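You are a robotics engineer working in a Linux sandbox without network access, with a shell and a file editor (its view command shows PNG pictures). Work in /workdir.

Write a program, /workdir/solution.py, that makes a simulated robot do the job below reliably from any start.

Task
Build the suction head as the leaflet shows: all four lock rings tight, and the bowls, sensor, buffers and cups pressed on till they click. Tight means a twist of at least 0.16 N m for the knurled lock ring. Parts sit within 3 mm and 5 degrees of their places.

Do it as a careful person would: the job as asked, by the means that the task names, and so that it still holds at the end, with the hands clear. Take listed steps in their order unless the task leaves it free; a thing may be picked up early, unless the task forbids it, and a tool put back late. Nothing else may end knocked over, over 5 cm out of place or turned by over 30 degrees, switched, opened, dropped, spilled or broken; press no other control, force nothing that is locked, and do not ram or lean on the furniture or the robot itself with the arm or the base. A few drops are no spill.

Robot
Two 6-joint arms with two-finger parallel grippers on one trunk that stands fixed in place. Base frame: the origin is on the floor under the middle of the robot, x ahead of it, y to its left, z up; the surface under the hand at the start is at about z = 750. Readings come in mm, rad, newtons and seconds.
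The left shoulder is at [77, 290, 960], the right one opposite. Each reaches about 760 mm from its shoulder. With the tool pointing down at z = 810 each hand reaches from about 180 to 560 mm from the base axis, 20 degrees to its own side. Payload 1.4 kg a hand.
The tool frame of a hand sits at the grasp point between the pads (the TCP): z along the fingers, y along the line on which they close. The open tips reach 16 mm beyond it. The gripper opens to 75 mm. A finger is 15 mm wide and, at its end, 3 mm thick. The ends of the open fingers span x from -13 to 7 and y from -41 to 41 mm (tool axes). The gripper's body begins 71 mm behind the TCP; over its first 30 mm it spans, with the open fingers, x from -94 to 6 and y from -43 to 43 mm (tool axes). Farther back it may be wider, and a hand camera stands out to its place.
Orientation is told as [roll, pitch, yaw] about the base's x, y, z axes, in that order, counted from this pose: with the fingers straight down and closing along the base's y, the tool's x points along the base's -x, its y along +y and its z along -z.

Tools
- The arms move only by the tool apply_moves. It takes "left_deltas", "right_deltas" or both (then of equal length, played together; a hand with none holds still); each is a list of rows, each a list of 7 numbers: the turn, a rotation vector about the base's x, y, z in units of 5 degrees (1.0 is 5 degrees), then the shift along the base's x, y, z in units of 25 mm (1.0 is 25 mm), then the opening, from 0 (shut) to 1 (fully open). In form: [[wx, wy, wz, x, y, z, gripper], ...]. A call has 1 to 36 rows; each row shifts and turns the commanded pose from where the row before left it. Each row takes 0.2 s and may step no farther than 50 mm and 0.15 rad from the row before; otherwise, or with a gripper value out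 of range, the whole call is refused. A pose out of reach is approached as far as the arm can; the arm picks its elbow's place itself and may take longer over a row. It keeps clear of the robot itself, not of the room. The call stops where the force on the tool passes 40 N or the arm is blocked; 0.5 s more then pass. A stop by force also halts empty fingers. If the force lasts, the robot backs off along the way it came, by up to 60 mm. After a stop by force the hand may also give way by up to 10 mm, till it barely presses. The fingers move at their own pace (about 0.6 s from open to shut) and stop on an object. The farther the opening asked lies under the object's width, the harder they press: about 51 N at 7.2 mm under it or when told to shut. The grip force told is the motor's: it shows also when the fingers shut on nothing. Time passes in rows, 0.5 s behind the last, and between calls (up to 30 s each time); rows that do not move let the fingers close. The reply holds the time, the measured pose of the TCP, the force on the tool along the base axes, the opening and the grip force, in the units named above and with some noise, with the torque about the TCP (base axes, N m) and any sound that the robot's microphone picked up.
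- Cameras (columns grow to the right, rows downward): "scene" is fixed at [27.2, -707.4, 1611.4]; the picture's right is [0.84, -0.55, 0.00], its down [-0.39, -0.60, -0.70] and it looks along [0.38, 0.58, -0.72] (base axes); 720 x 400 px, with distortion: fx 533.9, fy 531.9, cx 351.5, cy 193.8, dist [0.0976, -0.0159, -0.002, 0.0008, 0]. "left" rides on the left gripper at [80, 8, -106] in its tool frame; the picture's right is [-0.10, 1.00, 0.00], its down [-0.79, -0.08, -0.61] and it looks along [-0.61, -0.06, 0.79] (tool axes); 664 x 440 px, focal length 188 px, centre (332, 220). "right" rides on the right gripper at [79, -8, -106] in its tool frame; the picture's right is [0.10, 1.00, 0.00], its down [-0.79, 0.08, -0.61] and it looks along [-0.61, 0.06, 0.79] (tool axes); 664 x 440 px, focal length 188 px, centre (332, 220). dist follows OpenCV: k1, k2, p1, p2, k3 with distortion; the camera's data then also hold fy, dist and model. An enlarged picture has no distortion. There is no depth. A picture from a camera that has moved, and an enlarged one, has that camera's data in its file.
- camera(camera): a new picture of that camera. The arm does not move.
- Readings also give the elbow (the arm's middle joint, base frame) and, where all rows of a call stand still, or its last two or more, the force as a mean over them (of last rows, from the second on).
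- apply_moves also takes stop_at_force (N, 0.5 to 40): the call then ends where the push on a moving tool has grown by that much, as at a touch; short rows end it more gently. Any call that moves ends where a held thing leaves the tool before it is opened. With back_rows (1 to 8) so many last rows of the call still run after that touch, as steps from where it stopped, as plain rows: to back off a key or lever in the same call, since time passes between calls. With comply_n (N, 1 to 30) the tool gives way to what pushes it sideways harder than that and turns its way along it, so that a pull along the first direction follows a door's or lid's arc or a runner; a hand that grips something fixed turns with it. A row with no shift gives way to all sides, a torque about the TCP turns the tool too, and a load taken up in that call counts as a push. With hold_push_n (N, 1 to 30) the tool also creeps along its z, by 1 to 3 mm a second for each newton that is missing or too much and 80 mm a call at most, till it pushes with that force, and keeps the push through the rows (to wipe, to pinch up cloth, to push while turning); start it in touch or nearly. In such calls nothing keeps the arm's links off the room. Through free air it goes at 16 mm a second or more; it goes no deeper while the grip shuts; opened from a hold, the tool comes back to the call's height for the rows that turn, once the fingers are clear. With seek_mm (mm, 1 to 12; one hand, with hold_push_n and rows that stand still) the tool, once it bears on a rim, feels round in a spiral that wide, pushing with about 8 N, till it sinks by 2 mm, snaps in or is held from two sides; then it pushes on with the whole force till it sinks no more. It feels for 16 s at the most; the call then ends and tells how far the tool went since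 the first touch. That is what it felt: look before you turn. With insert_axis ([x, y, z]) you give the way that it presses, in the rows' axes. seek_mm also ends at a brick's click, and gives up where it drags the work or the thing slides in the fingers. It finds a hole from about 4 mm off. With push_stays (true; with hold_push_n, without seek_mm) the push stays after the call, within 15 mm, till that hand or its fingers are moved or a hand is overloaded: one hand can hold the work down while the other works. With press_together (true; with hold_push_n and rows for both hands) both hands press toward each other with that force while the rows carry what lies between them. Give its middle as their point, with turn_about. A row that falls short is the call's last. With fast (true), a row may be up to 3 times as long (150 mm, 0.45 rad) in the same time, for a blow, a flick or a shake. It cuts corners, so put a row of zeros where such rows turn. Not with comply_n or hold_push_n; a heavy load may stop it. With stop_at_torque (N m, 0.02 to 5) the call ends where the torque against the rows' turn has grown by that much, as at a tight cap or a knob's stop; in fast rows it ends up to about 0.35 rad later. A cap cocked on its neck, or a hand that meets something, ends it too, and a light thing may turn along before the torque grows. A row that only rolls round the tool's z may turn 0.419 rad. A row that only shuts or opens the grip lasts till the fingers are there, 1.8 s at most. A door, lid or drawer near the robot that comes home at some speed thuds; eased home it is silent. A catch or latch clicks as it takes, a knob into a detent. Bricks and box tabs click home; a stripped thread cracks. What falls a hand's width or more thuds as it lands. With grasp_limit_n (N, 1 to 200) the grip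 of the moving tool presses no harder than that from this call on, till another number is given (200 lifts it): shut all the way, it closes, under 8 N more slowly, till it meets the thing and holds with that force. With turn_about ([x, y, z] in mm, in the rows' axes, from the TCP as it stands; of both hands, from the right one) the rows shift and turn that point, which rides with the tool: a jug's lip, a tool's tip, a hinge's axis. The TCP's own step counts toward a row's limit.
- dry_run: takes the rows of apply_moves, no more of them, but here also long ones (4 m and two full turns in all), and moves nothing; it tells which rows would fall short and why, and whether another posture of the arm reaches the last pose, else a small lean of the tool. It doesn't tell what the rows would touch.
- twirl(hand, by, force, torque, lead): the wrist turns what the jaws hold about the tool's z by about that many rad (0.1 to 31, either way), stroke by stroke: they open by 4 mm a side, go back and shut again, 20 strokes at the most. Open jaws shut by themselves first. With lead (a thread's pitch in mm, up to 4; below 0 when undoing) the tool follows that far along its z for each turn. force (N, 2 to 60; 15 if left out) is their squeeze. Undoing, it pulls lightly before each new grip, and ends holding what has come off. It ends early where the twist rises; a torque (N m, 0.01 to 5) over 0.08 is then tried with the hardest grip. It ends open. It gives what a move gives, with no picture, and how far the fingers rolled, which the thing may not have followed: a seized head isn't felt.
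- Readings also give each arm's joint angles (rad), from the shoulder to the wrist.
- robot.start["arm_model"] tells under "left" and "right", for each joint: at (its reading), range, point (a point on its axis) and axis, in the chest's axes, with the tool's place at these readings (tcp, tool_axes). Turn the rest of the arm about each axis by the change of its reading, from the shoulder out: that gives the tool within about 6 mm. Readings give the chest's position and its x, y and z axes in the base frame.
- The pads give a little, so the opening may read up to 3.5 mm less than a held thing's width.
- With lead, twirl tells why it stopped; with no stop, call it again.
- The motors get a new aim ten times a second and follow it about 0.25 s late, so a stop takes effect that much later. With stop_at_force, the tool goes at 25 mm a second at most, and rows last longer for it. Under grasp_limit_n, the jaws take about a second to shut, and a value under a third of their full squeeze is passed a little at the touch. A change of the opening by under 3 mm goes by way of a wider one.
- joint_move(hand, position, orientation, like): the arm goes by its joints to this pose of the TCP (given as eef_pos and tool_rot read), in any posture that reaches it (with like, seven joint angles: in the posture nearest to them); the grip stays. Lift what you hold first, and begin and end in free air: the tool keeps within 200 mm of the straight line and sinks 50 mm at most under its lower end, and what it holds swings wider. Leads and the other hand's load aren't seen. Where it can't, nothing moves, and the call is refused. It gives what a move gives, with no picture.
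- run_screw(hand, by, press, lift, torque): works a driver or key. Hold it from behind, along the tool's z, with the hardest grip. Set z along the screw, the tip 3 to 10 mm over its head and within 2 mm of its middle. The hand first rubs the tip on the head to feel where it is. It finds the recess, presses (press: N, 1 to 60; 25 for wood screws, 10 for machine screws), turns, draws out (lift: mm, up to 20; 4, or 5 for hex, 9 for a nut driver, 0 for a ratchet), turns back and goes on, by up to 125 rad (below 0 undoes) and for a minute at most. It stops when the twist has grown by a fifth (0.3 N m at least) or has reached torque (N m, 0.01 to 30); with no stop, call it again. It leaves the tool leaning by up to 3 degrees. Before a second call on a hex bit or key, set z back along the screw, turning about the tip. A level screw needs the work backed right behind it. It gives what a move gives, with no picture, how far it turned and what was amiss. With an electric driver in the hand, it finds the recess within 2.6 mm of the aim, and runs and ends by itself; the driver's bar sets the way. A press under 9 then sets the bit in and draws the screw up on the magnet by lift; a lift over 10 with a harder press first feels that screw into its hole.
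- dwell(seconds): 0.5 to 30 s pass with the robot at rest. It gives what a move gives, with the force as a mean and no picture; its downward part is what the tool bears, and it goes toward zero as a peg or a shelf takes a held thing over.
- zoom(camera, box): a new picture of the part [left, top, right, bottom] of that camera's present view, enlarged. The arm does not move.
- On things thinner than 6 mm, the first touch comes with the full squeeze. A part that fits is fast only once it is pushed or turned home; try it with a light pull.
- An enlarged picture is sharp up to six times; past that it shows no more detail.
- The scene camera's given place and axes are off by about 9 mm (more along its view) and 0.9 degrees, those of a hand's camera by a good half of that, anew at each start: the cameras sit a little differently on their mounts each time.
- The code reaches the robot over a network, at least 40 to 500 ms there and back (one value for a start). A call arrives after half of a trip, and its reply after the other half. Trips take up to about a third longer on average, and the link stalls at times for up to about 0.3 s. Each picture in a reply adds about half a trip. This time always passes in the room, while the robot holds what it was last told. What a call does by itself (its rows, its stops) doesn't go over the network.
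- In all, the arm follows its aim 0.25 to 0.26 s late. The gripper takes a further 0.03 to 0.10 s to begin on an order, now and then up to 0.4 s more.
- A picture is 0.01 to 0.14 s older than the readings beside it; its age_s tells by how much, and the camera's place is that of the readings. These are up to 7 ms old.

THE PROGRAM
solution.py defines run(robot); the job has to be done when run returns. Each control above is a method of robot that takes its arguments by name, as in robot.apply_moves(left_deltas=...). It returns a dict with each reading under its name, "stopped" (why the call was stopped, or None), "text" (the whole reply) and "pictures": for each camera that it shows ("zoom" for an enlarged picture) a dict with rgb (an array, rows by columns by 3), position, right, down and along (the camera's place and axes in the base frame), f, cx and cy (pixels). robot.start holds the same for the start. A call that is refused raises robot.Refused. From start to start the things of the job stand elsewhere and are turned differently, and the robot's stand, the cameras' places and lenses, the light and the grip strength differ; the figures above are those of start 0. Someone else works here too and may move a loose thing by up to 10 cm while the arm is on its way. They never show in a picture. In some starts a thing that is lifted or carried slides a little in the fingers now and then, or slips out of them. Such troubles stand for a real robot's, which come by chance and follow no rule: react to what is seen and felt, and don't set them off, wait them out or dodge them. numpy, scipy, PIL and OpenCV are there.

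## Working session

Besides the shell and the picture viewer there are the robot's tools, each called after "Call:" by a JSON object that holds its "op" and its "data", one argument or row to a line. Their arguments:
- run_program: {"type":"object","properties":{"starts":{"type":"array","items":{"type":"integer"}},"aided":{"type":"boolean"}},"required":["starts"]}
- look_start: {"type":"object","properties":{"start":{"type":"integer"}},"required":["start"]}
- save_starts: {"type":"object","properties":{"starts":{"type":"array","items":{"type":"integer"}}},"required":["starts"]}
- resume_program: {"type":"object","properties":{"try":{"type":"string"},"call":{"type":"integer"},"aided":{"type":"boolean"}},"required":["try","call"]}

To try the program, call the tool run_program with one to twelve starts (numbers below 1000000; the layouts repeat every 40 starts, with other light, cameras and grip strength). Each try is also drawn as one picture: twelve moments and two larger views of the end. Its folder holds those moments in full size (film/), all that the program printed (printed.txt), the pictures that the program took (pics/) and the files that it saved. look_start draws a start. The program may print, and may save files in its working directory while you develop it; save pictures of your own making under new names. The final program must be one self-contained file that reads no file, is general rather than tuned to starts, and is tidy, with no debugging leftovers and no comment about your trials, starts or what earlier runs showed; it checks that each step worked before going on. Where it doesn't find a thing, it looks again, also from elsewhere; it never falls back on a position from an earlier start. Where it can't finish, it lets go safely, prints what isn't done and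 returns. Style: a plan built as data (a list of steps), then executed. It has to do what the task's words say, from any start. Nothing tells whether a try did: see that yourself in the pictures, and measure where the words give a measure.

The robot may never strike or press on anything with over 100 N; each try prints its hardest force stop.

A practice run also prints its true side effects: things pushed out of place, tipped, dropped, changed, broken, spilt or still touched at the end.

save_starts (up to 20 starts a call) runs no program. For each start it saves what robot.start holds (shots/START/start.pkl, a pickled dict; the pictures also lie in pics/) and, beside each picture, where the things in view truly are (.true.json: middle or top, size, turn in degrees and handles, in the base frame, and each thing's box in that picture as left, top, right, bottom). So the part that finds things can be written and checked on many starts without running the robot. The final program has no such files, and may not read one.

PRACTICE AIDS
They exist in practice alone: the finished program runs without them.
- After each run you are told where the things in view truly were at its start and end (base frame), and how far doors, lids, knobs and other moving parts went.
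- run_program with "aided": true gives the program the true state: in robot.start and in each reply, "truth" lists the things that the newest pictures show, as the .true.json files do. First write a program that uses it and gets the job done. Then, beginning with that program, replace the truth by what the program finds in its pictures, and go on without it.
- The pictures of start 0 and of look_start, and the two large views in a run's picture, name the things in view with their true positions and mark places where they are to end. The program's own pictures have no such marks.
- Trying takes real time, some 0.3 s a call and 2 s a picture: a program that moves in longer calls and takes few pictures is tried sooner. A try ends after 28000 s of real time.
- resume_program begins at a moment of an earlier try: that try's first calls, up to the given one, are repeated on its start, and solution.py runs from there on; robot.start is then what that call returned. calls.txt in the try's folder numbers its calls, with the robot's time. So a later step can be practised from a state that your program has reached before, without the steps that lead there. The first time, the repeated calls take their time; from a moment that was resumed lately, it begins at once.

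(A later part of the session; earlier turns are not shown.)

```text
truly, at the end (base frame, mm): coil spring middle [533.0, -240.0, 807.0], turned -92.0 degrees; coil spring middle [457.0, -240.0, 807.0], turned -160.0 degrees; coil spring middle [533.0, -50.0, 807.0], turned -72.0 degrees; coil spring middle [457.0, -50.0, 807.0], turned 161.0 degrees; air filter middle [525.0, -114.0, 813.0], turned 117.0 degrees; knurled lock ring middle [533.0, -50.0, 828.0], turned 144.0 degrees; suction cup middle [555.0, -432.0, 777.0], turned -105.0 degrees; knurled lock ring middle [457.0, -240.0, 828.0], turned -141.0 degrees; suction cup middle [533.0, -50.0, 855.0], turned 8.0 degrees; knurled lock ring middle [457.0, -50.0, 828.0], turned 138.0 degrees; suction cup middle [457.0, -50.0, 855.0], turned -165.0 degrees; knurled lock ring middle [533.0, -240.0, 828.0], turned 46.0 degrees; suction cup middle [534.0, -240.0, 855.0], turned -96.0 degrees; filter bowl middle [525.0, -114.0, 813.0], turned 100.0 degrees; buffer peg middle [461.0, -191.0, 809.0], turned 56.0 degrees; filter bowl middle [525.0, -176.0, 813.0], turned 62.0 degrees
done: look over the bench: 19 parts seen
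done: slip on the spring at (38.0, 95.0): seen 0.5 mm from its seat
slip on the spring at (38.0, -95.0): the spring does not go into its place
done: slip on the spring at (38.0, -95.0): seen 0.1 mm from its seat
done: slip on the spring at (-38.0, 95.0): seen 1.4 mm from its seat
done: slip on the spring at (-38.0, -95.0): seen 0.3 mm from its seat
done: slip on the ring at (38.0, 95.0): seen 0.3 mm from its seat
done: tighten the ring at (38.0, 95.0): bears a twist of 0.49 N m
done: slip on the ring at (38.0, -95.0): seen 0.2 mm from its seat
done: tighten the ring at (38.0, -95.0): bears a twist of 0.35 N m
done: slip on the ring at (-38.0, 95.0): seen 0.5 mm from its seat
done: tighten the ring at (-38.0, 95.0): bears a twist of 0.42 N m
done: slip on the ring at (-38.0, -95.0): seen 2.2 mm from its seat
done: tighten the ring at (-38.0, -95.0): bears a twist of 0.34 N m
done: slip on the filter at (30.0, 31.0): seen 0.1 mm from its seat
done: slip on the filter at (30.0, -31.0): seen 0.4 mm from its seat
done: press on the bowl at (30.0, 31.0): clicked, seen 0.4 mm from its seat
done: press on the bowl at (30.0, -31.0): clicked, seen 0.3 mm from its seat
done: press on the sensor at (-34.0, 0.0): clicked, seen 0.2 mm from its seat
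done: press on the buffer at (-34.0, 46.0): clicked, seen 0.6 mm from its seat
done: press on the buffer at (-34.0, -46.0): clicked, seen 0.8 mm from its seat
press on the cup at (38.0, 95.0): the cup is gone from its place
done: press on the cup at (38.0, 95.0): clicked, seen 0.4 mm from its seat
done: press on the cup at (38.0, -95.0): clicked, seen 0.1 mm from its seat
done: press on the cup at (-38.0, 95.0): clicked, seen 0.2 mm from its seat
press on the cup at (-38.0, -95.0): the cup is gone from its place
press on the cup at (-38.0, -95.0): the cup is gone from its place
press on the cup at (-38.0, -95.0): no loose cup is to be seen
press on the cup at (-38.0, -95.0): the cup is gone from its place
press on the cup at (-38.0, -95.0): the cup is gone from its place
press on the cup at (-38.0, -95.0): no loose cup is to be seen
press on the cup at (-38.0, -95.0): the cup is gone from its place
press on the cup at (-38.0, -95.0): the cup is gone from its place
not done: press on the cup at (-38.0, -95.0)

start 36: the program ran to its end; ended at 1610 s after 946 calls; force stops 0; side effects: none; picture: runs/030_start36/film.png
truly, at the start (base frame, mm): coil spring middle [404.0, 358.0, 775.0], turned 0.0 degrees; coil spring middle [452.0, 430.0, 763.0], turned 14.0 degrees; coil spring middle [383.0, 437.0, 763.0], turned -158.0 degrees; coil spring middle [349.0, 297.0, 775.0], turned -168.0 degrees; air filter middle [339.0, 111.0, 774.0], turned -53.0 degrees; air filter middle [437.0, 236.0, 774.0], turned -55.0 degrees; knurled lock ring middle [321.0, 202.0, 769.0], turned 145.0 degrees; suction cup middle [453.0, -178.0, 780.0], turned -171.0 degrees; knurled lock ring middle [287.0, 399.0, 769.0], turned -168.0 degrees; suction cup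 middle [226.0, -72.0, 765.0], turned -36.0 degrees; knurled lock ring middle [432.0, 466.0, 757.0], turned -2.0 degrees; suction cup middle [227.0, -148.0, 765.0], turned -90.0 degrees; knurled lock ring middle [338.0, 439.0, 757.0], turned 174.0 degrees; suction cup middle [526.0, -349.0, 780.0], turned 152.0 degrees; filter bowl middle [308.0, -263.0, 780.0], turned 4.0 degrees; buffer peg middle [258.0, -240.0, 790.0], turned -108.0 degrees
truly, at the end (base frame, mm): coil spring middle [482.0, -90.0, 807.0], turned -64.0 degrees; coil spring middle [406.0, -90.0, 807.0], turned -120.0 degrees; air filter middle [474.0, 36.0, 813.0], turned -75.0 degrees; air filter middle [475.0, -26.0, 813.0], turned -139.0 degrees; knurled lock ring middle [483.0, 100.0, 828.0], turned 138.0 degrees; suction cup middle [483.0, 100.0, 855.0], turned -142.0 degrees; knurled lock ring middle [482.0, -90.0, 828.0], turned -62.0 degrees; suction cup middle [406.0, -90.0, 855.0], turned -156.0 degrees; knurled lock ring middle [406.0, -90.0, 828.0], turned 99.0 degrees; suction cup middle [483.0, -90.0, 855.0], turned 174.0 degrees; filter bowl middle [475.0, -26.0, 813.0], turned 64.0 degrees; buffer peg middle [411.0, -41.0, 808.0], turned -116.0 degrees; filter bowl middle [475.0, 36.0, 813.0], turned 18.0 degrees; sheet sensor middle [411.0, 5.0, 810.0], turned -88.0 degrees
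done: look over the bench: 19 parts seen
done: slip on the spring at (38.0, 95.0): seen 1.3 mm from its seat
slip on the spring at (38.0, -95.0): the spring is gone from its place
done: slip on the spring at (38.0, -95.0): seen 0.3 mm from its seat
done: slip on the spring at (-38.0, 95.0): seen 1.4 mm from its seat
done: slip on the spring at (-38.0, -95.0): seen 0.3 mm from its seat
done: slip on the ring at (38.0, 95.0): seen 0.5 mm from its seat
done: tighten the ring at (38.0, 95.0): bears a twist of 0.44 N m
done: slip on the ring at (38.0, -95.0): seen 0.1 mm from its seat
done: tighten the ring at (38.0, -95.0): bears a twist of 0.36 N m
done: slip on the ring at (-38.0, 95.0): seen 0.2 mm from its seat
done: tighten the ring at (-38.0, 95.0): bears a twist of 0.37 N m
done: slip on the ring at (-38.0, -95.0): seen 0.1 mm from its seat
done: tighten the ring at (-38.0, -95.0): bears a twist of 0.60 N m
done: slip on the filter at (30.0, 31.0): seen 0.2 mm from its seat
done: slip on the filter at (30.0, -31.0): seen 0.6 mm from its seat
done: press on the bowl at (30.0, 31.0): clicked, seen 0.4 mm from its seat
done: press on the bowl at (30.0, -31.0): clicked, seen 0.5 mm from its seat
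done: press on the sensor at (-34.0, 0.0): clicked, seen 0.1 mm from its seat
done: press on the buffer at (-34.0, 46.0): clicked, seen 0.7 mm from its seat
done: press on the buffer at (-34.0, -46.0): clicked, seen 0.6 mm from its seat
done: press on the cup at (38.0, 95.0): clicked, seen 0.1 mm from its seat
done: press on the cup at (38.0, -95.0): clicked, seen 0.4 mm from its seat
done: press on the cup at (-38.0, 95.0): clicked, seen 2.7 mm from its seat
done: press on the cup at (-38.0, -95.0): clicked, seen 1.6 mm from its seat

start 37: the program ran to its end; ended at 2150 s after 1219 calls; force stops 0; side effects: none; picture: runs/030_start37/film.png
truly, at the start (base frame, mm): coil spring middle [435.0, 253.0, 775.0], turned 85.0 degrees; coil spring middle [444.0, 155.0, 775.0], turned -9.0 degrees; coil spring middle [382.0, 216.0, 775.0], turned 65.0 degrees; coil spring middle [290.0, 428.0, 763.0], turned -130.0 degrees; air filter middle [229.0, 137.0, 762.0], turned -109.0 degrees; air filter middle [288.0, 149.0, 774.0], turned -103.0 degrees; knurled lock ring middle [305.0, 314.0, 769.0], turned -86.0 degrees; suction cup middle [250.0, -160.0, 780.0], turned -150.0 degrees; knurled lock ring middle [232.0, -30.0, 760.0], turned -82.0 degrees; suction cup middle [328.0, -81.0, 780.0], turned -106.0 degrees; knurled lock ring middle [343.0, 212.0, 769.0], turned -68.0 degrees; suction cup middle [439.0, -392.0, 780.0], turned 17.0 degrees; knurled lock ring middle [232.0, 260.0, 757.0], turned -55.0 degrees; suction cup middle [485.0, -280.0, 780.0], turned 0.0 degrees; filter bowl middle [500.0, -212.0, 780.0], turned -16.0 degrees; buffer peg middle [328.0, 28.0, 790.0], turned -117.0 degrees
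truly, at the end (base frame, mm): coil spring middle [407.0, 100.0, 807.0], turned 32.0 degrees; coil spring middle [482.0, -90.0, 807.0], turned 35.0 degrees; coil spring middle [484.0, 100.0, 807.0], turned 49.0 degrees; coil spring middle [407.0, -90.0, 807.0], turned 103.0 degrees; air filter middle [475.0, 35.0, 813.0], turned 109.0 degrees; air filter middle [474.0, -26.0, 813.0], turned -74.0 degrees; knurled lock ring middle [483.0, -90.0, 828.0], turned 169.0 degrees; suction cup middle [250.0, -160.0, 780.0], turned -150.0 degrees; knurled lock ring middle [407.0, 100.0, 828.0], turned 127.0 degrees; suction cup middle [328.0, -81.0, 780.0], turned -106.0 degrees; knurled lock ring middle [483.0, 100.0, 828.0], turned -83.0 degrees; suction cup middle [439.0, -392.0, 780.0], turned 17.0 degrees; knurled lock ring middle [407.0, -90.0, 828.0], turned 141.0 degrees; suction cup middle [485.0, -280.0, 780.0], turned 0.0 degrees; filter bowl middle [475.0, 36.0, 813.0], turned 7.0 degrees; buffer peg middle [369.0, 90.0, 771.0], turned -165.0 degrees
done: look over the bench: 19 parts seen
done: slip on the spring at (38.0, 95.0): seen 0.9 mm from its seat
done: slip on the spring at (38.0, -95.0): seen 0.6 mm from its seat
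done: slip on the spring at (-38.0, 95.0): seen 0.6 mm from its seat
done: slip on the spring at (-38.0, -95.0): seen 0.4 mm from its seat
done: slip on the ring at (38.0, 95.0): seen 0.2 mm from its seat
done: tighten the ring at (38.0, 95.0): bears a twist of 0.42 N m
done: slip on the ring at (38.0, -95.0): seen 0.2 mm from its seat
done: tighten the ring at (38.0, -95.0): bears a twist of 0.31 N m
done: slip on the ring at (-38.0, 95.0): seen 0.6 mm from its seat
done: tighten the ring at (-38.0, 95.0): bears a twist of 0.39 N m
done: slip on the ring at (-38.0, -95.0): seen 0.0 mm from its seat
done: tighten the ring at (-38.0, -95.0): bears a twist of 0.33 N m
slip on the filter at (30.0, 31.0): the filter is not between the fingers
done: slip on the filter at (30.0, 31.0): seen 1.3 mm from its seat
slip on the filter at (30.0, -31.0): the filter is gone from its place
done: slip on the filter at (30.0, -31.0): seen 0.3 mm from its seat
done: press on the bowl at (30.0, 31.0): clicked, seen 0.3 mm from its seat
done: press on the bowl at (30.0, -31.0): clicked, seen 0.0 mm from its seat
done: press on the sensor at (-34.0, 0.0): clicked, seen 0.7 mm from its seat
done: press on the buffer at (-34.0, 46.0): clicked, seen 0.1 mm from its seat
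press on the buffer at (-34.0, -46.0): no way to grip the buffer
press on the buffer at (-34.0, -46.0): no way to grip the buffer
press on the buffer at (-34.0, -46.0): no way to grip the buffer
press on the buffer at (-34.0, -46.0): no way to grip the buffer
press on the buffer at (-34.0, -46.0): no way to grip the buffer
press on the buffer at (-34.0, -46.0): no way to grip the buffer
press on the buffer at (-34.0, -46.0): no loose buffer is to be seen
press on the buffer at (-34.0, -46.0): no way to grip the buffer
press on the buffer at (-34.0, -46.0): no way to grip the buffer
press on the buffer at (-34.0, -46.0): no way to grip the buffer
press on the buffer at (-34.0, -46.0): no way to grip the buffer
press on the buffer at (-34.0, -46.0): no way to grip the buffer
not done: press on the buffer at (-34.0, -46.0)
not done: press on the cup at (38.0, 95.0)
not done: press on the cup at (38.0, -95.0)
not done: press on the cup at (-38.0, 95.0)
not done: press on the cup at (-38.0, -95.0)

start 38: the program ran to its end; ended at 1636 s after 1070 calls; force stops 0; side effects: none; picture: runs/030_start38/film.png
truly, at the start (base frame, mm): coil spring middle [440.0, -189.0, 775.0], turned 150.0 degrees; coil spring middle [436.0, 102.0, 775.0], turned 35.0 degrees; coil spring middle [474.0, 163.0, 775.0], turned 124.0 degrees; coil spring middle [492.0, 215.0, 763.0], turned 74.0 degrees; air filter middle [403.0, -33.0, 774.0], turned 66.0 degrees; air filter middle [357.0, 82.0, 774.0], turned -3.0 degrees; knurled lock ring middle [377.0, 215.0, 761.0], turned 40.0 degrees; suction cup middle [546.0, -475.0, 780.0], turned 138.0 degrees; knurled lock ring middle [335.0, -51.0, 762.0], turned 82.0 degrees; suction cup middle [364.0, -312.0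, 780.0], turned 153.0 degrees; knurled lock ring middle [367.0, 155.0, 769.0], turned -45.0 degrees; suction cup middle [410.0, -609.0, 768.0], turned 47.0 degrees; knurled lock ring middle [485.0, 261.0, 757.0], turned -173.0 degrees; suction cup middle [607.0, -588.0, 780.0], turned -10.0 degrees; filter bowl middle [497.0, -385.0, 780.0], turned -134.0 degrees; buffer peg middle [433.0, 6.0, 790.0], turned 86.0 degrees
truly, at the end (base frame, mm): coil spring middle [583.0, -100.0, 807.0], turned 157.0 degrees; coil spring middle [582.0, -290.0, 807.0], turned -4.0 degrees; coil spring middle [507.0, -100.0, 807.0], turned 108.0 degrees; coil spring middle [506.0, -290.0, 807.0], turned 76.0 degrees; air filter middle [574.0, -164.0, 813.0], turned 37.0 degrees; air filter middle [574.0, -226.0, 813.0], turned -60.0 degrees; knurled lock ring middle [506.0, -290.0, 828.0], turned -126.0 degrees; suction cup middle [582.0, -290.0, 855.0], turned 160.0 degrees; knurled lock ring middle [582.0, -290.0, 828.0], turned 173.0 degrees; suction cup middle [583.0, -100.0, 855.0], turned 175.0 degrees; knurled lock ring middle [583.0, -100.0, 828.0], turned -82.0 degrees; suction cup middle [507.0, -100.0, 855.0], turned 122.0 degrees; knurled lock ring middle [507.0, -100.0, 828.0], turned 150.0 degrees; suction cup middle [507.0, -290.0, 855.0], turned 27.0 degrees; filter bowl middle [574.0, -226.0, 813.0], turned -112.0 degrees; buffer peg middle [510.0, -149.0, 808.0], turned 55.0 degrees
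done: look over the bench: 19 parts seen
done: slip on the spring at (38.0, 95.0): seen 0.1 mm from its seat
done: slip on the spring at (38.0, -95.0): seen 0.2 mm from its seat
done: slip on the spring at (-38.0, 95.0): seen 0.4 mm from its seat
done: slip on the spring at (-38.0, -95.0): seen 0.8 mm from its seat
done: slip on the ring at (38.0, 95.0): seen 0.2 mm from its seat
done: tighten the ring at (38.0, 95.0): bears a twist of 0.41 N m
done: slip on the ring at (38.0, -95.0): seen 0.4 mm from its seat
done: tighten the ring at (38.0, -95.0): bears a twist of 0.31 N m
done: slip on the ring at (-38.0, 95.0): seen 0.1 mm from its seat
done: tighten the ring at (-38.0, 95.0): bears a twist of 0.50 N m
done: slip on the ring at (-38.0, -95.0): seen 0.0 mm from its seat
done: tighten the ring at (-38.0, -95.0): bears a twist of 0.43 N m
done: slip on the filter at (30.0, 31.0): seen 0.5 mm from its seat
done: slip on the filter at (30.0, -31.0): seen 0.5 mm from its seat
done: press on the bowl at (30.0, 31.0): clicked, seen 1.0 mm from its seat
done: press on the bowl at (30.0, -31.0): clicked, seen 0.2 mm from its seat
done: press on the sensor at (-34.0, 0.0): clicked, seen 0.5 mm from its seat
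done: press on the buffer at (-34.0, 46.0): clicked, seen 0.2 mm from its seat
done: press on the buffer at (-34.0, -46.0): clicked, seen 0.1 mm from its seat
done: press on the cup at (38.0, 95.0): clicked, seen 0.0 mm from its seat
done: press on the cup at (38.0, -95.0): clicked, seen 0.1 mm from its seat
done: press on the cup at (-38.0, 95.0): clicked, seen 0.2 mm from its seat
done: press on the cup at (-38.0, -95.0): clicked, seen 0.6 mm from its seat

start 39: the program ran to its end; ended at 1508 s after 975 calls; force stops 0; side effects: none; picture: runs/030_start39/film.png
truly, at the start (base frame, mm): coil spring middle [249.0, 261.0, 775.0], turned 56.0 degrees; coil spring middle [373.0, 147.0, 775.0], turned -66.0 degrees; coil spring middle [287.0, 306.0, 775.0], turned -2.0 degrees; coil spring middle [416.0, 157.0, 775.0], turned 29.0 degrees; air filter middle [258.0, 221.0, 774.0], turned 17.0 degrees; air filter middle [325.0, 62.0, 774.0], turned 57.0 degrees; knurled lock ring middle [230.0, -62.0, 763.0], turned -87.0 degrees; suction cup middle [328.0, -173.0, 780.0], turned -38.0 degrees; knurled lock ring middle [450.0, 345.0, 769.0], turned -146.0 degrees; suction cup middle [256.0, -158.0, 780.0], turned -160.0 degrees; knurled lock ring middle [271.0, 154.0, 769.0], turned 134.0 degrees; suction cup middle [502.0, -256.0, 780.0], turned -52.0 degrees; knurled lock ring middle [252.0, 107.0, 769.0], turned -3.0 degrees; suction cup middle [548.0, -413.0, 768.0], turned 89.0 degrees; filter bowl middle [401.0, -308.0, 780.0], turned -90.0 degrees; buffer peg middle [412.0, 224.0, 790.0], turned 168.0 degrees
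truly, at the end (base frame, mm): coil spring middle [406.0, -140.0, 807.0], turned 91.0 degrees; coil spring middle [482.0, -140.0, 807.0], turned -83.0 degrees; coil spring middle [407.0, 51.0, 807.0], turned -32.0 degrees; coil spring middle [482.0, 50.0, 807.0], turned 13.0 degrees; air filter middle [474.0, -76.0, 813.0], turned 58.0 degrees; knurled lock ring middle [407.0, -140.0, 828.0], turned 148.0 degrees; suction cup middle [483.0, 50.0, 855.0], turned -23.0 degrees; knurled lock ring middle [407.0, 50.0, 828.0], turned 117.0 degrees; suction cup middle [407.0, 50.0, 855.0], turned -174.0 degrees; knurled lock ring middle [483.0, 50.0, 828.0], turned -166.0 degrees; suction cup middle [483.0, -140.0, 855.0], turned -29.0 degrees; knurled lock ring middle [483.0, -140.0, 828.0], turned -41.0 degrees; suction cup middle [407.0, -140.0, 855.0], turned 134.0 degrees; filter bowl middle [475.0, -76.0, 813.0], turned -60.0 degrees; buffer peg middle [411.0, 1.0, 808.0], turned 161.0 degrees; filter bowl middle [475.0, -14.0, 813.0], turned 47.0 degrees
done: look over the bench: 19 parts seen
done: slip on the spring at (38.0, 95.0): seen 0.6 mm from its seat
done: slip on the spring at (38.0, -95.0): seen 0.4 mm from its seat
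done: slip on the spring at (-38.0, 95.0): seen 0.8 mm from its seat
done: slip on the spring at (-38.0, -95.0): seen 0.4 mm from its seat
done: slip on the ring at (38.0, 95.0): seen 0.3 mm from its seat
done: tighten the ring at (38.0, 95.0): bears a twist of 0.44 N m
done: slip on the ring at (38.0, -95.0): seen 0.3 mm from its seat
done: tighten the ring at (38.0, -95.0): bears a twist of 0.34 N m
done: slip on the ring at (-38.0, 95.0): seen 0.3 mm from its seat
done: tighten the ring at (-38.0, 95.0): bears a twist of 0.44 N m
done: slip on the ring at (-38.0, -95.0): seen 0.4 mm from its seat
done: tighten the ring at (-38.0, -95.0): bears a twist of 0.41 N m
done: slip on the filter at (30.0, 31.0): seen 0.6 mm from its seat
done: slip on the filter at (30.0, -31.0): seen 0.2 mm from its seat
done: press on the bowl at (30.0, 31.0): clicked, seen 0.4 mm from its seat
done: press on the bowl at (30.0, -31.0): clicked, seen 0.0 mm from its seat
done: press on the sensor at (-34.0, 0.0): clicked, seen 0.2 mm from its seat
done: press on the buffer at (-34.0, 46.0): clicked, seen 0.2 mm from its seat
done: press on the buffer at (-34.0, -46.0): clicked, seen 0.2 mm from its seat
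done: press on the cup at (38.0, 95.0): clicked, seen 0.2 mm from its seat
done: press on the cup at (38.0, -95.0): clicked, seen 0.2 mm from its seat
done: press on the cup at (-38.0, 95.0): clicked, seen 0.3 mm from its seat
done: press on the cup at (-38.0, -95.0): clicked, seen 0.7 mm from its seat
```

```bash
cd /workdir/runs && for s in 33 34; do echo == $s; sed 's/the arm was stopped in row/STOP/; s/(the readings.*//; s/the force on the tool passed its limit at//' 030_start$s/printed.txt | grep -v "^not done" | cut -c1-110; done
```

```text
== 33
done: look over the bench: 19 parts seen
done: slip on the spring at (38.0, 95.0): seen 0.0 mm from its seat
done: slip on the spring at (38.0, -95.0): seen 0.2 mm from its seat
done: slip on the spring at (-38.0, 95.0): seen 1.4 mm from its seat
done: slip on the spring at (-38.0, -95.0): seen 1.0 mm from its seat
done: slip on the ring at (38.0, 95.0): seen 0.2 mm from its seat
done: tighten the ring at (38.0, 95.0): bears a twist of 0.44 N m
slip on the ring at (38.0, -95.0): STOP 1 (right hand): the held thing left the tool; the commanded pose is no
done: slip on the ring at (38.0, -95.0): seen 0.2 mm from its seat
done: tighten the ring at (38.0, -95.0): bears a twist of 0.61 N m
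done: slip on the ring at (-38.0, 95.0): seen 0.1 mm from its seat
done: tighten the ring at (-38.0, 95.0): bears a twist of 0.49 N m
done: slip on the ring at (-38.0, -95.0): seen 0.0 mm from its seat
done: tighten the ring at (-38.0, -95.0): bears a twist of 0.52 N m
done: slip on the filter at (30.0, 31.0): seen 0.0 mm from its seat
done: slip on the filter at (30.0, -31.0): seen 0.3 mm from its seat
done: press on the bowl at (30.0, 31.0): clicked, seen 0.3 mm from its seat
press on the bowl at (30.0, -31.0): the bowl is gone from its place
press on the bowl at (30.0, -31.0): STOP 4 (right hand):  40 N 
press on the bowl at (30.0, -31.0): STOP 1 (right hand):  40 N 
press on the bowl at (30.0, -31.0): STOP 4 (right hand):  40 N 
press on the bowl at (30.0, -31.0): STOP 2 (right hand):  40 N 
press on the bowl at (30.0, -31.0): STOP 3 (right hand):  40 N 
press on the bowl at (30.0, -31.0): STOP 2 (right hand):  40 N 
press on the bowl at (30.0, -31.0): STOP 3 (right hand):  40 N 
press on the bowl at (30.0, -31.0): STOP 2 (right hand):  40 N 
press on the bowl at (30.0, -31.0): STOP 2 (right hand):  40 N 
press on the bowl at (30.0, -31.0): the fingers do not get around the bowl
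press on the bowl at (30.0, -31.0): the fingers do not get around the bowl
press on the bowl at (30.0, -31.0): the fingers do not get around the bowl
press on the bowl at (30.0, -31.0): the fingers do not get around the bowl
done: press on the bowl at (30.0, -31.0): clicked, seen 0.4 mm from its seat
done: press on the sensor at (-34.0, 0.0): clicked, seen 0.5 mm from its seat
done: press on the buffer at (-34.0, 46.0): clicked, seen 0.6 mm from its seat
press on the buffer at (-34.0, -46.0): the fingers do not get around the buffer
press on the buffer at (-34.0, -46.0): the fingers do not get around the buffer
press on the buffer at (-34.0, -46.0): the fingers do not get around the buffer
press on the buffer at (-34.0, -46.0): STOP 3 (right hand):  40 N 
press on the buffer at (-34.0, -46.0): STOP 1 (right hand):  40 N 
press on the buffer at (-34.0, -46.0): the fingers do not get around the buffer
press on the buffer at (-34.0, -46.0): the buffer is not between the fingers
press on the buffer at (-34.0, -46.0): the buffer is not between the fingers
press on the buffer at (-34.0, -46.0): the buffer is not between the fingers
press on the buffer at (-34.0, -46.0): no loose buffer is to be seen
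press on the buffer at (-34.0, -46.0): the buffer is not between the fingers
press on the buffer at (-34.0, -46.0): the buffer is not between the fingers
== 34
look over the bench: STOP 7 (left hand):  40 N 
done: look over the bench: 16 parts seen
done: slip on the spring at (38.0, 95.0): seen 0.0 mm from its seat
done: slip on the spring at (38.0, -95.0): seen 0.6 mm from its seat
done: slip on the spring at (-38.0, 95.0): seen 0.1 mm from its seat
slip on the spring at (-38.0, -95.0): the spring does not come to stand as needed
done: slip on the spring at (-38.0, -95.0): seen 0.5 mm from its seat
done: slip on the ring at (38.0, 95.0): seen 1.4 mm from its seat
done: tighten the ring at (38.0, 95.0): bears a twist of 0.35 N m
done: slip on the ring at (38.0, -95.0): seen 0.6 mm from its seat
done: tighten the ring at (38.0, -95.0): bears a twist of 0.70 N m
slip on the ring at (-38.0, 95.0): the ring is gone from its place
slip on the ring at (-38.0, 95.0): the ring is gone from its place
slip on the ring at (-38.0, 95.0): STOP 21 (left hand):  40 N 
slip on the ring at (-38.0, 95.0): STOP 3 (left hand):  40 N 
slip on the ring at (-38.0, 95.0): STOP 2 (left hand):  40 N 
slip on the ring at (-38.0, 95.0): STOP 2 (left hand):  40 N 
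slip on the ring at (-38.0, 95.0): STOP 2 (left hand):  40 N 
slip on the ring at (-38.0, 95.0): STOP 2 (left hand):  40 N 
slip on the ring at (-38.0, 95.0): STOP 2 (left hand):  40 N 
slip on the ring at (-38.0, 95.0): STOP 2 (left hand):  40 N 
slip on the ring at (-38.0, 95.0): STOP 2 (left hand):  40 N 
slip on the ring at (-38.0, 95.0): STOP 2 (left hand):  40 N 
slip on the ring at (-38.0, 95.0): STOP 3 (left hand):  40 N 
slip on the ring at (-38.0, 95.0): STOP 2 (left hand):  40 N 
slip on the ring at (-38.0, 95.0): STOP 2 (left hand):  40 N 
slip on the ring at (-38.0, 95.0): STOP 2 (left hand):  40 N 
clearing the hands: STOP 2 (left hand):  40 N 
```

View /workdir/runs/030_start34/film.png

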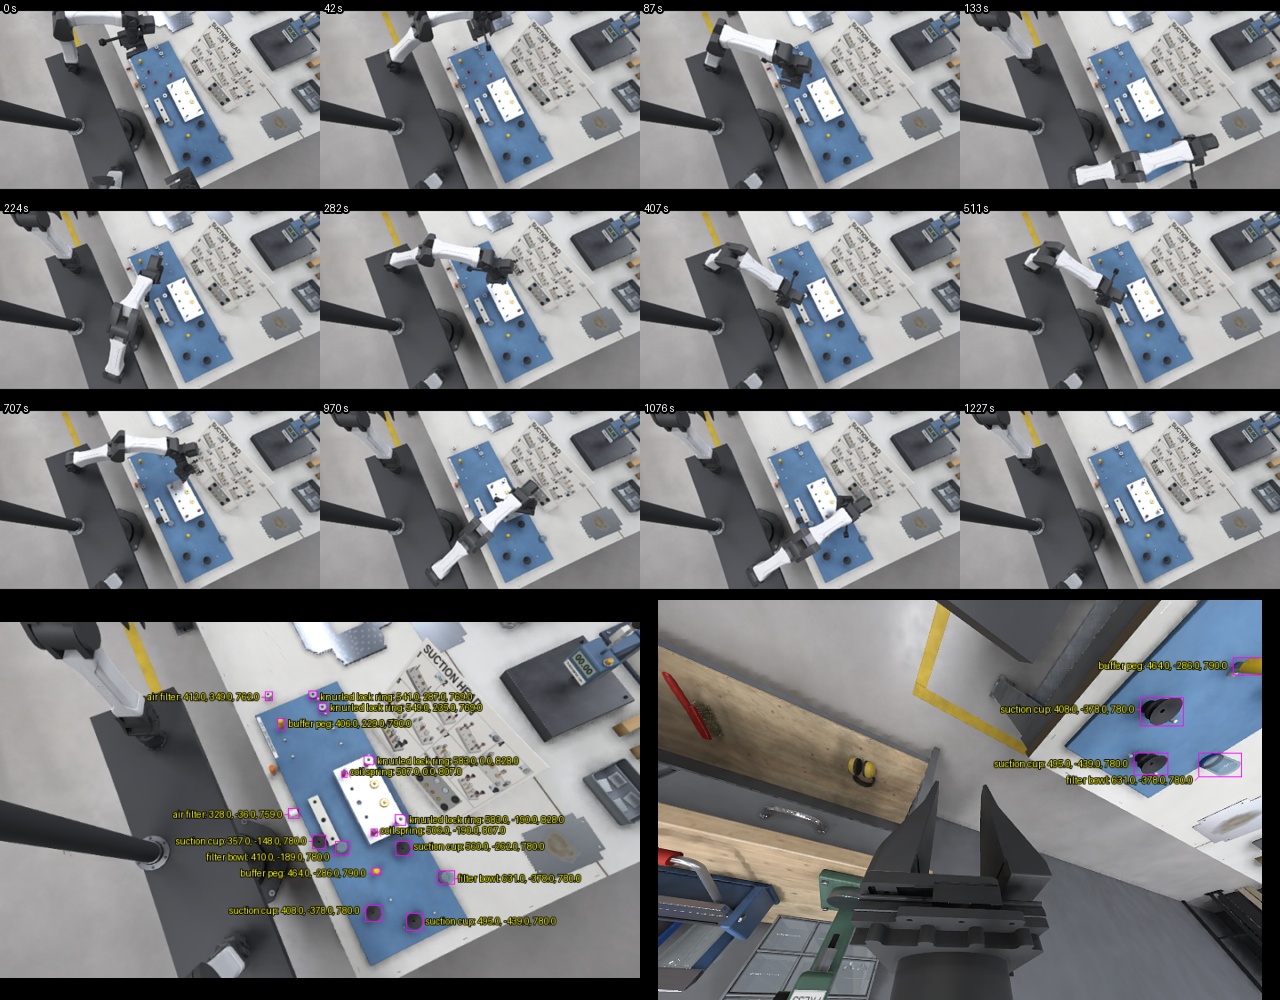

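```bash
cd /workdir && sed -n 1185,1690p solution.py
```

```text
# ---------------------------------------------------------------- moving an arm

class Arm:
    """One arm, moved in the mat's frame with its joints' friction made up for."""

    FULL_OPENING = 75.0
    FRICTION = np.array([0.0055, 0.013, 0.013, 0.008, 0.006, 0.006])
    STIFFNESS = np.array([80, 80, 80, 10, 10, 10])  # N m per rad
    DEAD_BAND = np.array([0.0015, 0.001, 0.001, 0.0015, 0.0025, 0.003])

    def __init__(self, robot, hand, mat):
        self.robot, self.hand = robot, hand
        self.side = 1 if hand == "left" else -1
        self.chain = Chain(robot.start, hand)
        self.reading = self.chain.zero
        self.sides, self.snapped = np.zeros(6), False
        self.take(robot.start)
        self.command, self.adrift = self.chain.forward(self.reading)[0], False
        shot = robot.start["pictures"][hand]
        self.lens = {"f": shot["f"], "middle": np.array([shot["cx"], shot["cy"]]),
                     "size": np.array(shot["rgb"].shape[1::-1])}
        self.calibration = Calibration(self.chain, inverse(self.command) @ camera_pose(shot), inverse(mat))
        self.opening = self.FULL_OPENING
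        self.lead = np.array([-self.FRICTION, self.FRICTION])
        self.held = self.grasp = self.hold = None
        self.intent, self.spoilt = None, []

    # ---- readings

    def take(self, reply):
        """Keep the readings of a reply."""
        rotation = Rotation.from_euler("xyz", reply[self.hand + "_tool_rot"]).as_matrix() @ TOOL_DOWN
        joints = self.chain.solve(pose_of(rotation, reply[self.hand + "_eef_pos"]))
        told = np.array(reply[self.hand + "_joint angles"])[Chain.JOINTS]
        joints = joints if np.abs(joints - told).max() < 0.03 else told
        self.sides = np.clip(self.sides + (joints - self.reading) / 0.003, -1, 1)
        self.reading = joints
        self.width = reply[self.hand + "_gripper_width"]
        self.snapped |= "snap" in reply["text"]
        self.reply = reply
        return reply

    @property
    def pose(self):
        return self.calibration.tool(self.reading, self.sides)

    @property
    def load(self):
        """Where the held part's foot is."""
        return carry(self.pose, self.hold[:3, 3])

    @property
    def holding(self):
        return bool(self.held) and abs(self.width - GRIPS[self.held.kind][0] + 1.5) < 4

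    @property
    def foot(self):
        return carry(self.calibration.base, self.chain.points[0])

    # ---- where it can go

    def ease(self, joints):
        """How far the joints are from their limits and from a straight elbow; below 0 out of reach."""
        room = np.minimum(joints - self.chain.limits[:, 0], self.chain.limits[:, 1] - joints).min(-1)
        return np.nan_to_num(np.minimum(room - 0.04, joints[..., 2] - self.chain.straight - 0.25), nan=-1)

    def clearance(self, joints, solids, opening=None, enough=30.0):
        """The gap that the arm, its hand and its load leave to the solids in each of these postures.
        The robot also keeps the hand off its deck as it reads the hand's place."""
        tool, points, _ = self.chain.forward(joints + self.calibration.state[Calibration.OFFSET])
        base, stand = self.calibration.base, self.calibration.stand
        balls = hand_balls(round(opening or max(self.opening, self.width)))
        hand = balls[balls[:, 0] < 9]
        as_read = carry(self.chain.forward(joints)[0], hand[:, :3])
        own = clearance([Solid.box(ROBOT_DECK + [[-4], [4]])], as_read, hand[:, 3], enough)
        if self.held and opening is None:
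            balls = np.r_[balls, np.pad(carry(self.hold, self.held.shape.hull), ((0, 0), (0, 1)))]
        links = [points[:, 3] + share * (points[:, 2] - points[:, 3]) for share in (0, 0.25, 0.5, 1)]
        links = carry(base, np.stack(links + [points[:, 4]], 1))
        centres = np.concatenate([carry(base @ tool, balls[:, :3]), links], 1)
        body = [Solid.box(ROBOT_DECK, stand)] + [Solid.rod(foot, Z, 60, 200) for foot in carry(stand, SHOULDERS)]
        return np.minimum(own, clearance(solids + body, centres, np.r_[balls[:, 3], [52] * 5], enough))

    def way_up(self, tools):
        """The way out of tool poses for each mm of height: straight up, but close
        to the deck also away from it, as far as that lies between the fingers."""
        stand = self.calibration.stand
        local = (tools[..., :3, 3] - stand[:3, 3]) @ stand[:3, :3]
        near = ramp(local[..., :1] - ROBOT_DECK[1, 0], 55, 30) * (np.abs(local[..., 1:2]) < ROBOT_DECK[1, 1] + 30)
        closing = unit(tools[..., :3, 1] * [1, 1, 0])
        return Z + 0.5 * near * (stand[:3, 0] - closing * (closing @ stand[:3, :1]))

    def raised(self, joints, height):
        """A posture with the tool this high, drawn in toward the foot as far as that needs."""
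        pose = self.calibration.rough_tool(joints)
        inward = unit((self.foot - pose[:3, 3]) * [1, 1, 0])
        lift = max(height - self.calibration.tool(joints, self.sides)[2, 3], 0)
        options = self.calibration.rough_joints(shifted(pose, lift * Z + np.arange(0, 200, 10)[:, None] * inward))
        return options[np.argmax(self.ease(options) > 0)] if (self.ease(options) > 0).any() else joints

    def sampled(self, waypoints, spacing):
        """Postures along straight runs of the joints, about this far apart at the hand."""
        path = [waypoints[0]]
        for start, end in zip(waypoints, waypoints[1:]):
            poses = self.chain.forward(np.linspace(start, end, 6))[0]
            length = sum(max(np.linalg.norm(step[:3]), 300 * np.linalg.norm(step[3:]))
                         for step in map(step_between, poses, poses[1:]))
            path += list(np.linspace(start, end, int(length / spacing) + 2)[1:]) if length > 0.5 else []

    def ways_to(self, goal):
        """Waypoints to a posture: straight, then over ever greater heights, then by chance detours."""
        start, generator = self.reading, np.random.default_rng(0)
        yield [start, goal]
        lifted = [(self.raised(start, height), self.raised(goal, height)) for height in (70, 110, 150, 190, 240)]
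        for first, last in lifted:
            yield [start, first, last, goal]
        for _ in range(150):
            first, last = (lifted[generator.integers(5)][end] for end in (0, 1))
            via = first + (last - first) * generator.random() + 0.35 * generator.standard_normal(6)
            if self.ease(via) > 0:
                yield [start, first, via, last, goal]

    def route(self, goal, solids):
        """Waypoints to a posture that keep clear of the solids, or None."""
        gaps = self.clearance(np.array([self.reading, goal]), solids)
        best = (-14, None)
        for number, waypoints in enumerate(self.ways_to(goal)):
            path = self.sampled(waypoints, 10)
            along = np.arange(len(path)) * 2.0
            wanted = np.minimum(np.minimum(gaps[0] - 3 + along, gaps[1] - 3 + along[::-1]), 24)
            spare = (self.clearance(path, solids) - wanted).min()
            best = max(best, (spare, waypoints), key=lambda pair: pair[0])
            if best[0] >= (0 if number < 5 else -7):
                break
        return best[1]

    def behind_deck(self, points, eye, room=0):
        """Whether the robot's own deck, with this room around it, hides each point from an eye."""
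        back = inverse(self.calibration.stand)
        return crosses_box(carry(back, points), carry(back, eye), ROBOT_DECK + [[0, -room, 0], [room] * 3])

    # ---- moving

    def send(self, commands, **options):
        """Play rows through these commanded joint angles."""
        rows, last, stretch = [], self.command, 3 if options.get("fast") else 1
        for pose in self.chain.forward(np.clip(commands, *(self.chain.limits + [0.03, -0.03]).T))[0]:
            step = step_between(last, pose)
            count = int(max(np.linalg.norm(step[:3]) / 48, np.linalg.norm(step[3:]) / 0.145) / stretch) + 1
            row = [*step[3:] / count / (5 * DEG), *step[:3] / count / 25, self.opening / self.FULL_OPENING]
            rows += [[float(value) for value in row]] * count
            last = pose
        for first in range(0, len(rows), 36):
            self.take(self.robot.apply_moves(**{self.hand + "_deltas": rows[first:first + 36]}, **options))
            if self.reply["stopped"]:
                self.command, self.adrift = self.chain.forward(self.reading)[0], True
                return self.reply
            if "out of reach" in self.reply["text"]:
                self.reset_command()
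                if np.linalg.norm(last[:3, 3] - self.command[:3, 3]) > 12:
                    raise Trouble("the arm does not get there")
                return self.reply
        self.command = last
        return self.reply

    def follow(self, path, learn=False, **options):
        """Go through joint readings, each joint led by as much as its friction holds it back.
        With learn, the path ends in free air and tells how far that is."""
        commands, at, way, run = [], self.reading, np.zeros(6), np.zeros(6)
        for joints in path:
            going = np.abs(joints - at) > self.DEAD_BAND
            run = np.where(going, joints - at + run * (np.sign(joints - at) == way), run)
            way, at = np.sign(run), np.where(going, joints, at)
            commands.append(at + np.where(way > 0, self.lead[1], np.where(way < 0, self.lead[0], self.lead.mean(0))))
        stopped = self.send(commands, **options)["stopped"]
        if stopped and "torque grew" not in stopped:
            raise Trouble("the arm was " + stopped, self.pose[:3, 3])
        clear = np.abs(run) > 0.006
        self.sides = np.where(clear, way, self.sides)
        if learn:
            short = np.clip(at - self.reading, -0.008, 0.008) * clear
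            self.lead += short * np.where(np.array([[-1], [1]]) == way, 0.35, 0.2)
        return stopped

    def travel(self, goal, solids):
        """Go to a posture through free air."""
        if self.adrift:
            self.reset_command()
        waypoints = self.route(goal, solids)
        if not waypoints:
            raise Trouble("no free way for the arm")
        path = self.sampled(waypoints, 4)
        last = len(path) - 1
        marks, at = [], 0
        while at < last:
            at += max(1, min(10, 3 + at, (last - at + 1) // 2))
            marks.append(at)
        self.follow(path[marks] if marks else [goal], learn=len(marks) > 2)

    def land(self, pose, start, point, within=0.7, tries=4):
        """Bring the tool to a pose from this offset, till a point of it is exact across that way.

        Slow corrections would only stick and slip, so each try is a new brisk approach in
        which every joint moves.
        """
        way = unit(start)
        for attempt in range(tries):
            goal = self.calibration.joints(pose, self.sides)
            back = goal - self.calibration.joints(shifted(pose, -start), self.sides)
            back = np.where(back < 0, -1, 1) * np.maximum(np.abs(back), 0.011)
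            goal = self.calibration.joints(pose, -np.sign(back))
            self.follow([goal + back, goal + back, goal + back / 2, goal, goal], learn=True)
            miss = carry(self.pose, point) - carry(pose, point)
            if np.linalg.norm(miss - way * (miss @ way)) < within * (1 + 0.25 * attempt):
                break

    def line(self, shift, step):
        """Postures that shift the tool straight from where it is, as far as the arm reaches."""
        shifts = np.linspace(0, 1, int(np.linalg.norm(shift) / step) + 2)[1:, None] * shift
        path = self.calibration.rough_joints(shifted(self.calibration.rough_tool(self.reading), shifts))
        able = self.ease(path) > min(self.ease(self.reading), -0.1) - 0.03
        return path[able] if able[0] else self.reading[None]

    def slide(self, shift, step=6.0):
        self.follow(self.line(shift, step))

    def descend(self, height, way=Z):
        """Lower the tool straight to a height."""
        self.slide((height - self.pose[2, 3]) * way)
        if self.pose[2, 3] > height + 1.5:
            self.slide((height - self.pose[2, 3]) * way)

    def rise(self, height):
        """Lift the hand till its fingertips and what they hold are at this height."""
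        points = np.r_[finger_corners(self.width, 1), finger_corners(self.width, -1)]
        points = np.r_[points, carry(self.hold, self.held.shape.hull)] if self.held else points
        lift = height - carry(self.pose, points)[:, 2].min()
        if lift > 2:
            heights = self.pose[2, 3] + np.linspace(0, lift, int(lift / 20) + 2)
            path = np.array([self.raised(self.reading, z) for z in heights])
            self.follow(path[1:])

    def grip(self, opening, **options):
        """Move the fingers alone."""
        self.opening = float(np.clip(opening, 0, self.FULL_OPENING))
        rows = [[0, 0, 0, 0, 0, 0, self.opening / self.FULL_OPENING]]
        return self.take(self.robot.apply_moves(**{self.hand + "_deltas": rows}, **options))

    def push(self, start, depth, force):
        """Press straight down from a pose, by up to this depth, and ease off again.
        Each joint is led by as much as it gives under its share of the load, so that nothing is pushed aside."""
        ends = [self.calibration.joints(shifted(start, -way * Z)) for way in (0, depth)]
        tool, points, axes = self.chain.forward(ends[0])
        torques = np.cross(axes, carry(tool, self.hold[:3, 3]) - points) @ Z * -force / 1000
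        ends[1] += torques * (1 / self.STIFFNESS + self.calibration.state[Calibration.SAG])
        self.send([*np.linspace(*ends, 9), *[ends[1]] * 3])
        self.relax()

    def relax(self):
        """Command the arm to where it is, so that it presses on nothing."""
        self.send([self.reading, self.reading])

    def reset_command(self):
        """Make the robot's commanded pose the measured one.  Rows count from that pose,
        and it is in doubt after a move that fell short or a stop of either arm."""
        self.command, self.adrift = self.chain.forward(self.reading)[0], True
        angles = Rotation.from_matrix(self.command[:3, :3] @ TOOL_DOWN).as_euler("xyz")
        posture = list(self.reply[self.hand + "_joint angles"])
        self.take(self.robot.joint_move(hand=self.hand, position=self.command[:3, 3].tolist(),
                                        orientation=angles.tolist(), like=posture))
        self.adrift = False

    # ---- looking

    def postures_to_see(self, eye, target):
        """Postures that put the camera at the eye with the target in its free view, the easiest first."""
        mount = self.calibration.mount
        sight = frame_along(unit(target - eye)) @ turn(np.arange(24)[:, None] * 15 * DEG * Z)
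        rotations = sight @ turn(12 * DEG * Y)
        joints = self.calibration.rough_joints(pose_of(rotations, eye - rotations @ mount[:3, 3]))
        joints = joints[self.ease(joints) > 0]
        return joints[np.argsort(np.abs(joints[:, 5]) + np.abs(joints[:, 4] - np.pi / 2))]

    def picture(self, points=None, margin=0.0):
        """A view of these points, enlarged as far as they allow; the whole view without points."""
        if points is None:
            shot = self.robot.camera(camera=self.hand)["pictures"][self.hand]
        else:
            local = carry(inverse(self.pose @ self.calibration.mount), np.reshape(points, (-1, 3)))
            depth = np.maximum(local[:, 2:], 20)
            pixels = self.lens["middle"] + self.lens["f"] * local[:, :2] / depth
            room = self.lens["f"] * margin / depth
            size = self.lens["size"]
            low, high = np.clip((pixels - room).min(0), 0, size), np.clip((pixels + room).max(0), 0, size)
            half = size / 2 * np.clip(((high - low) / size).max(), 1 / 6, 0.99)
            middle = np.clip((low + high) / 2, half + 0.01, size - half - 0.01)
            box = [float(value) for value in (*(middle - half), *(middle + half))]
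            shot = self.robot.zoom(camera=self.hand, box=box)["pictures"]["zoom"]
        return View(shot, self.pose @ self.calibration.mount)

    def hide_hand(self, view, depth=-100):
        """Leave the hand out of a view's fits, as far as its fingers lie before this depth along the tool's x."""
        for side in (-1, 1):
            view.hide(np.maximum(finger_corners(self.width, side), [depth, -100, -100]), 3, self.calibration.mount)
        view.hide(HAND_CORNERS, 3, self.calibration.mount)

    def find_fingers(self):
        """Take pictures of the fingers till one tells how the camera sits on the hand."""
        tips = [(x, y, z) for x, z in ((7, 19), (7, -35)) for y in (-48, 48)]
        for _ in range(3):
            if self.calibration.find_fingers(self.picture(carry(self.pose, tips), 9), self.width):
                break


# ---------------------------------------------------------------- the bench

class Bench:
    """Both arms, and what is known of the room."""

    STATIONS = [(-185, 65), (20, 65), (20, 195), (-185, 195), (-185, 325), (20, 325), (20, 445), (-185, 445)]

    def __init__(self, robot):
        mat = find_mat(robot.start["pictures"].values())
        self.arms = [Arm(robot, hand, mat) for hand in ("left", "right")]
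        self.leaflet = leaflet_solid()
        self.parts, self.refuted = [], []
        self.working, self.eager = self.arms[1], False
        for arm in self.arms:
            arm.find_fingers()
            self.look(arm)

    def solids(self, without=None):
        return fixture_solids() + [self.leaflet] + [part.solid for part in self.parts if part is not without]

    def airspace(self, arm):
        """What a travelling arm keeps clear of: also all the room that a loose part may stand in."""
        return self.solids(arm.held) + [Solid.box([[-1000, -1000, -500], [1000, 1000, 48]])]

    def park(self, arm):
        swing = turn(arm.side * 70 * DEG * Z)
        place = arm.chain.points[0] * [1, 1, 0] + swing @ [240, 0, 1000]
        arm.travel(arm.chain.solve(pose_of(swing @ TOOL_DOWN, place)), self.airspace(arm))

    def travel(self, arm, goal):
        """Move an arm through the air, with the other one out of its way."""
        if self.working is not arm:
            self.park(self.arms[arm is self.arms[0]])
            self.working, arm.adrift = arm, True
        arm.travel(goal, self.airspace(arm))

    # ---- looking

    def look(self, arm, points=None, margin=0.0):
        """A picture whose pose is fitted to the fixture, if that shows in it."""
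        view = arm.picture(points, margin)
        arm.hide_hand(view)
        view.hide_box(ROBOT_DECK + [[-5], [5]], arm.calibration.stand)
        view.bare = view.hidden.copy()
        if arm.held:
            arm.held.pose = arm.pose @ arm.hold
        for part in self.parts:
            part.hide_in([view])
        view.located = arm.calibration.locate(view, arm.reading, arm.sides)
        view.uncover(view.bare)
        return view

    def viewpoint(self, arm, target, distance, leans=(15, 25, 35, 45, 55, 65), swings=(0, 25, -25), room=28):
        """A posture from which the arm's camera sees a target, with this room past the robot's deck, or None.
        The leans are from the vertical, the swings from the way to the arm's foot."""
        toward = np.arctan2(*(arm.foot - target)[1::-1])
        for lean in leans:
            for swing in swings:
                eye = target + distance * (np.cos(lean * DEG) * Z + np.sin(lean * DEG) * level(toward + swing * DEG))
                options = arm.postures_to_see(eye, target)[:6]
                if len(options) and not arm.behind_deck(target, eye, room):
                    options = options[arm.clearance(options, self.airspace(arm)) > 12]
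                    if len(options) and arm.route(options[0], self.airspace(arm)):
                        return options[0]
        return None

    def aim(self, target, distances, arm=None, **ways):
        """Point a camera at a target: this arm's if it can, else the nearest arm's that can.
        Gives that arm, or None."""
        arms = sorted(self.arms, key=lambda each: np.linalg.norm(each.foot - target)
                      - 120 * (each is self.working) - 1000 * (each is arm))
        for options in (ways, {"leans": range(5, 70, 10), "swings": np.arange(12) * 30, "room": 0}):
            for distance in distances:
                for each in arms:
                    found = self.viewpoint(each, target, distance, **options)
                    if found is not None:
                        self.travel(each, found)
                        return each
        return None

    def overviews(self, sights, **ways):
        """Whole and enlarged views of the ground around places; sights pairs each with an arm and a swing."""
        wholes, tiles = [], []
        for target, arm, swing in sights:
            arm = self.aim(target, (270, 350, 450), arm, swings=swing + np.array([0, 25, -25]), **ways)
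            if arm:
                wholes.append(self.look(arm))
                across = wholes[-1].pose[:3, 0] * 200, wholes[-1].pose[:3, 1] * 125
                tiles.append(self.look(arm, [target + side * way for side in (-1, 1) for way in across]))
        return wholes, tiles

    def survey(self, swing=0, margin=0):
        """Look over the whole bench for the leaflet and the parts."""
        wholes, tiles = self.overviews([(np.array([x, y * arm.side, 0.0]) * (1 + margin / 400), arm, swing)
                                        for arm in self.arms for x, y in self.STATIONS])
        if not any(view.located for view in wholes):
            raise Trouble("the base plate is not to be seen")
        if not self.parts:
            self.leaflet = leaflet_solid(wholes)
        wholes.clear()
        self.take_stock(tiles, AREA + [[0, -margin], [margin, margin]], 0)

    def look_around(self, place):
        """See anew what lies around a place."""
        centre = np.clip(place * [1, 1, 0], [*AREA[0] + 40, 0], [*AREA[1] - 40, 0])
        tiles = self.overviews([(centre, None, swing) for swing in (70, 0, -70)], leans=(30, 20, 40, 50))[1]
        self.take_stock(tiles, np.maximum(centre[:2] + [[-156], [156]], [AREA[0, 0], -np.inf]), 1)

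    def take_stock(self, views, area, strays):
        """Forget the loose parts that the views show to be gone, and find those that are missing,
        and so many more of each kind, which may have come from elsewhere."""
        for part in self.loose():
            seen = views_of(views, part.middle)
            if len(seen) > 1 and (area[0] < part.middle[:2]).all() and (part.middle[:2] < area[1]).all():
                self.unmask(part, seen)
                if part.shape.search(seen, part.pose, (0.7, 0), rounds=2)[1] < SURE:
                    self.parts.remove(part)
                for view in seen:
                    view.uncover(view.bare)
        wanted = {kind: max(count - sum(part.kind == kind for part in self.parts), 0) + strays * bool(self.loose(kind))
                  for kind, count in COUNTS.items()}
        found = find_parts(views, wanted, self.parts, self.refuted, self.leaflet, area, self.eager)
        self.parts += found

    def forget(self, part):
        """Drop a part that is not where it was thought to be."""
        self.parts.remove(part)
        self.refuted.append(part)

    def part_at(self, kind, site):
        """The part of this kind that stands at a site, or None."""
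        return next((part for part in self.parts if part.kind == kind and part.axis[2] > 0.95
                     and np.hypot(*(part.pose[:2, 3] - site)) < 6), None)

    def loose(self, kind=None):
        return [part for part in self.parts if not part.fitted and kind in (None, part.kind)]

    def unmask(self, part, views):
        """Hide in the views all that stands in front of a part, and nothing else."""
        for view in views:
            view.uncover(view.bare)
            if Solid.box(LABEL).distance(part.middle[None])[0] < 50 and part.axis[2] < 0.98:
                view.hide(Solid.box(LABEL).corners, 1)
            depth = np.linalg.norm(part.middle - view.eye)
            for other in self.parts:
                if other is not part and np.linalg.norm(other.middle - view.eye) < depth and not (
                        other.fitted and np.hypot(*(other.middle - part.middle)[:2]) < 5):
                    other.hide_in([view])

    def confirm(self, arm, part, margin):
        """Refine a loose part's pose by a close view.  Tells if it is still there, unless the deck hides it."""
        view = self.look(arm, part.middle, margin)
        if arm.behind_deck(part.hull, view.eye, 6).mean() > 0.4:
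            return True
        self.unmask(part, [view])
        shape, tilt = part.shape, 0.015 * (part.axis[2] < 0.999) + 1e-4
        near, score = shape.search([view], part.pose, (1.3, 0), rounds=3)
        pose = shape.fit([view], near, np.diag([0.9, 0.9, 0.4, tilt, tilt, tilt]) ** 2, part.pose)
        part.plain = score > SURE and np.linalg.norm(pose[:3, 3] - part.pose[:3, 3]) < 4
        if part.plain:
            part.pose = pose if tilt > 0.01 else pose_of(place=pose[:3, 3])
        return part.plain

    def inspect(self, part):
        """Look at a loose part from two sides to see how it lies."""
        views, arm, shape = [], None, part.shape
        for side in (1, -1):
            swings = side * np.array([50, 70, 30, 100, 130, 10])
            arm = self.aim(part.middle, (180, 240, 330, 450), arm, leans=(35, 25, 45, 15, 55), swings=swings)
            if not arm:
                raise Trouble(f"no camera can be pointed at the {part.kind}")
            self.look(arm)
            views.append(self.look(arm, part.middle, 34 + 0.55 * shape.length))
        self.unmask(part, views)
        pose, score = shape.search(views, shape.placed(part.middle, Z), (5.0, 0), True)
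        bands = [*np.array_split(all_axes(240), 8), *np.array_split(shape.lying_axes(48), 2)]
        rough = sorted((best_guess(views, shape, part.middle, band, 9) for band in bands), key=lambda guess: -guess[1])
        leaning, better = max((shape.search(views, guess, (1.8, 7 * DEG), True, 6)
                               for guess, _ in rough[:3] + [(part.pose, 0)]), key=lambda guess: guess[1])
        tilt = 1e-4
        if better > score + 0.04 and (leaning[2, 2] < 0.98 or not on_open_mat(part.middle)):
            pose, score, tilt = leaning, better, 0.05
        pose = shape.fit(views, pose, np.diag([3, 3, 0.4 + 12 * tilt, tilt, tilt, tilt]) ** 2)
        if score < SURE + 0.15 * (tilt > 0.01 and not self.eager):
            self.forget(part)
            raise Trouble(f"the {part.kind} is gone from its place", part.middle)
        part.pose, part.plain = pose if tilt > 0.01 else pose_of(place=pose[:3, 3]), True

    def height_of(self, arm, part, highest):
```

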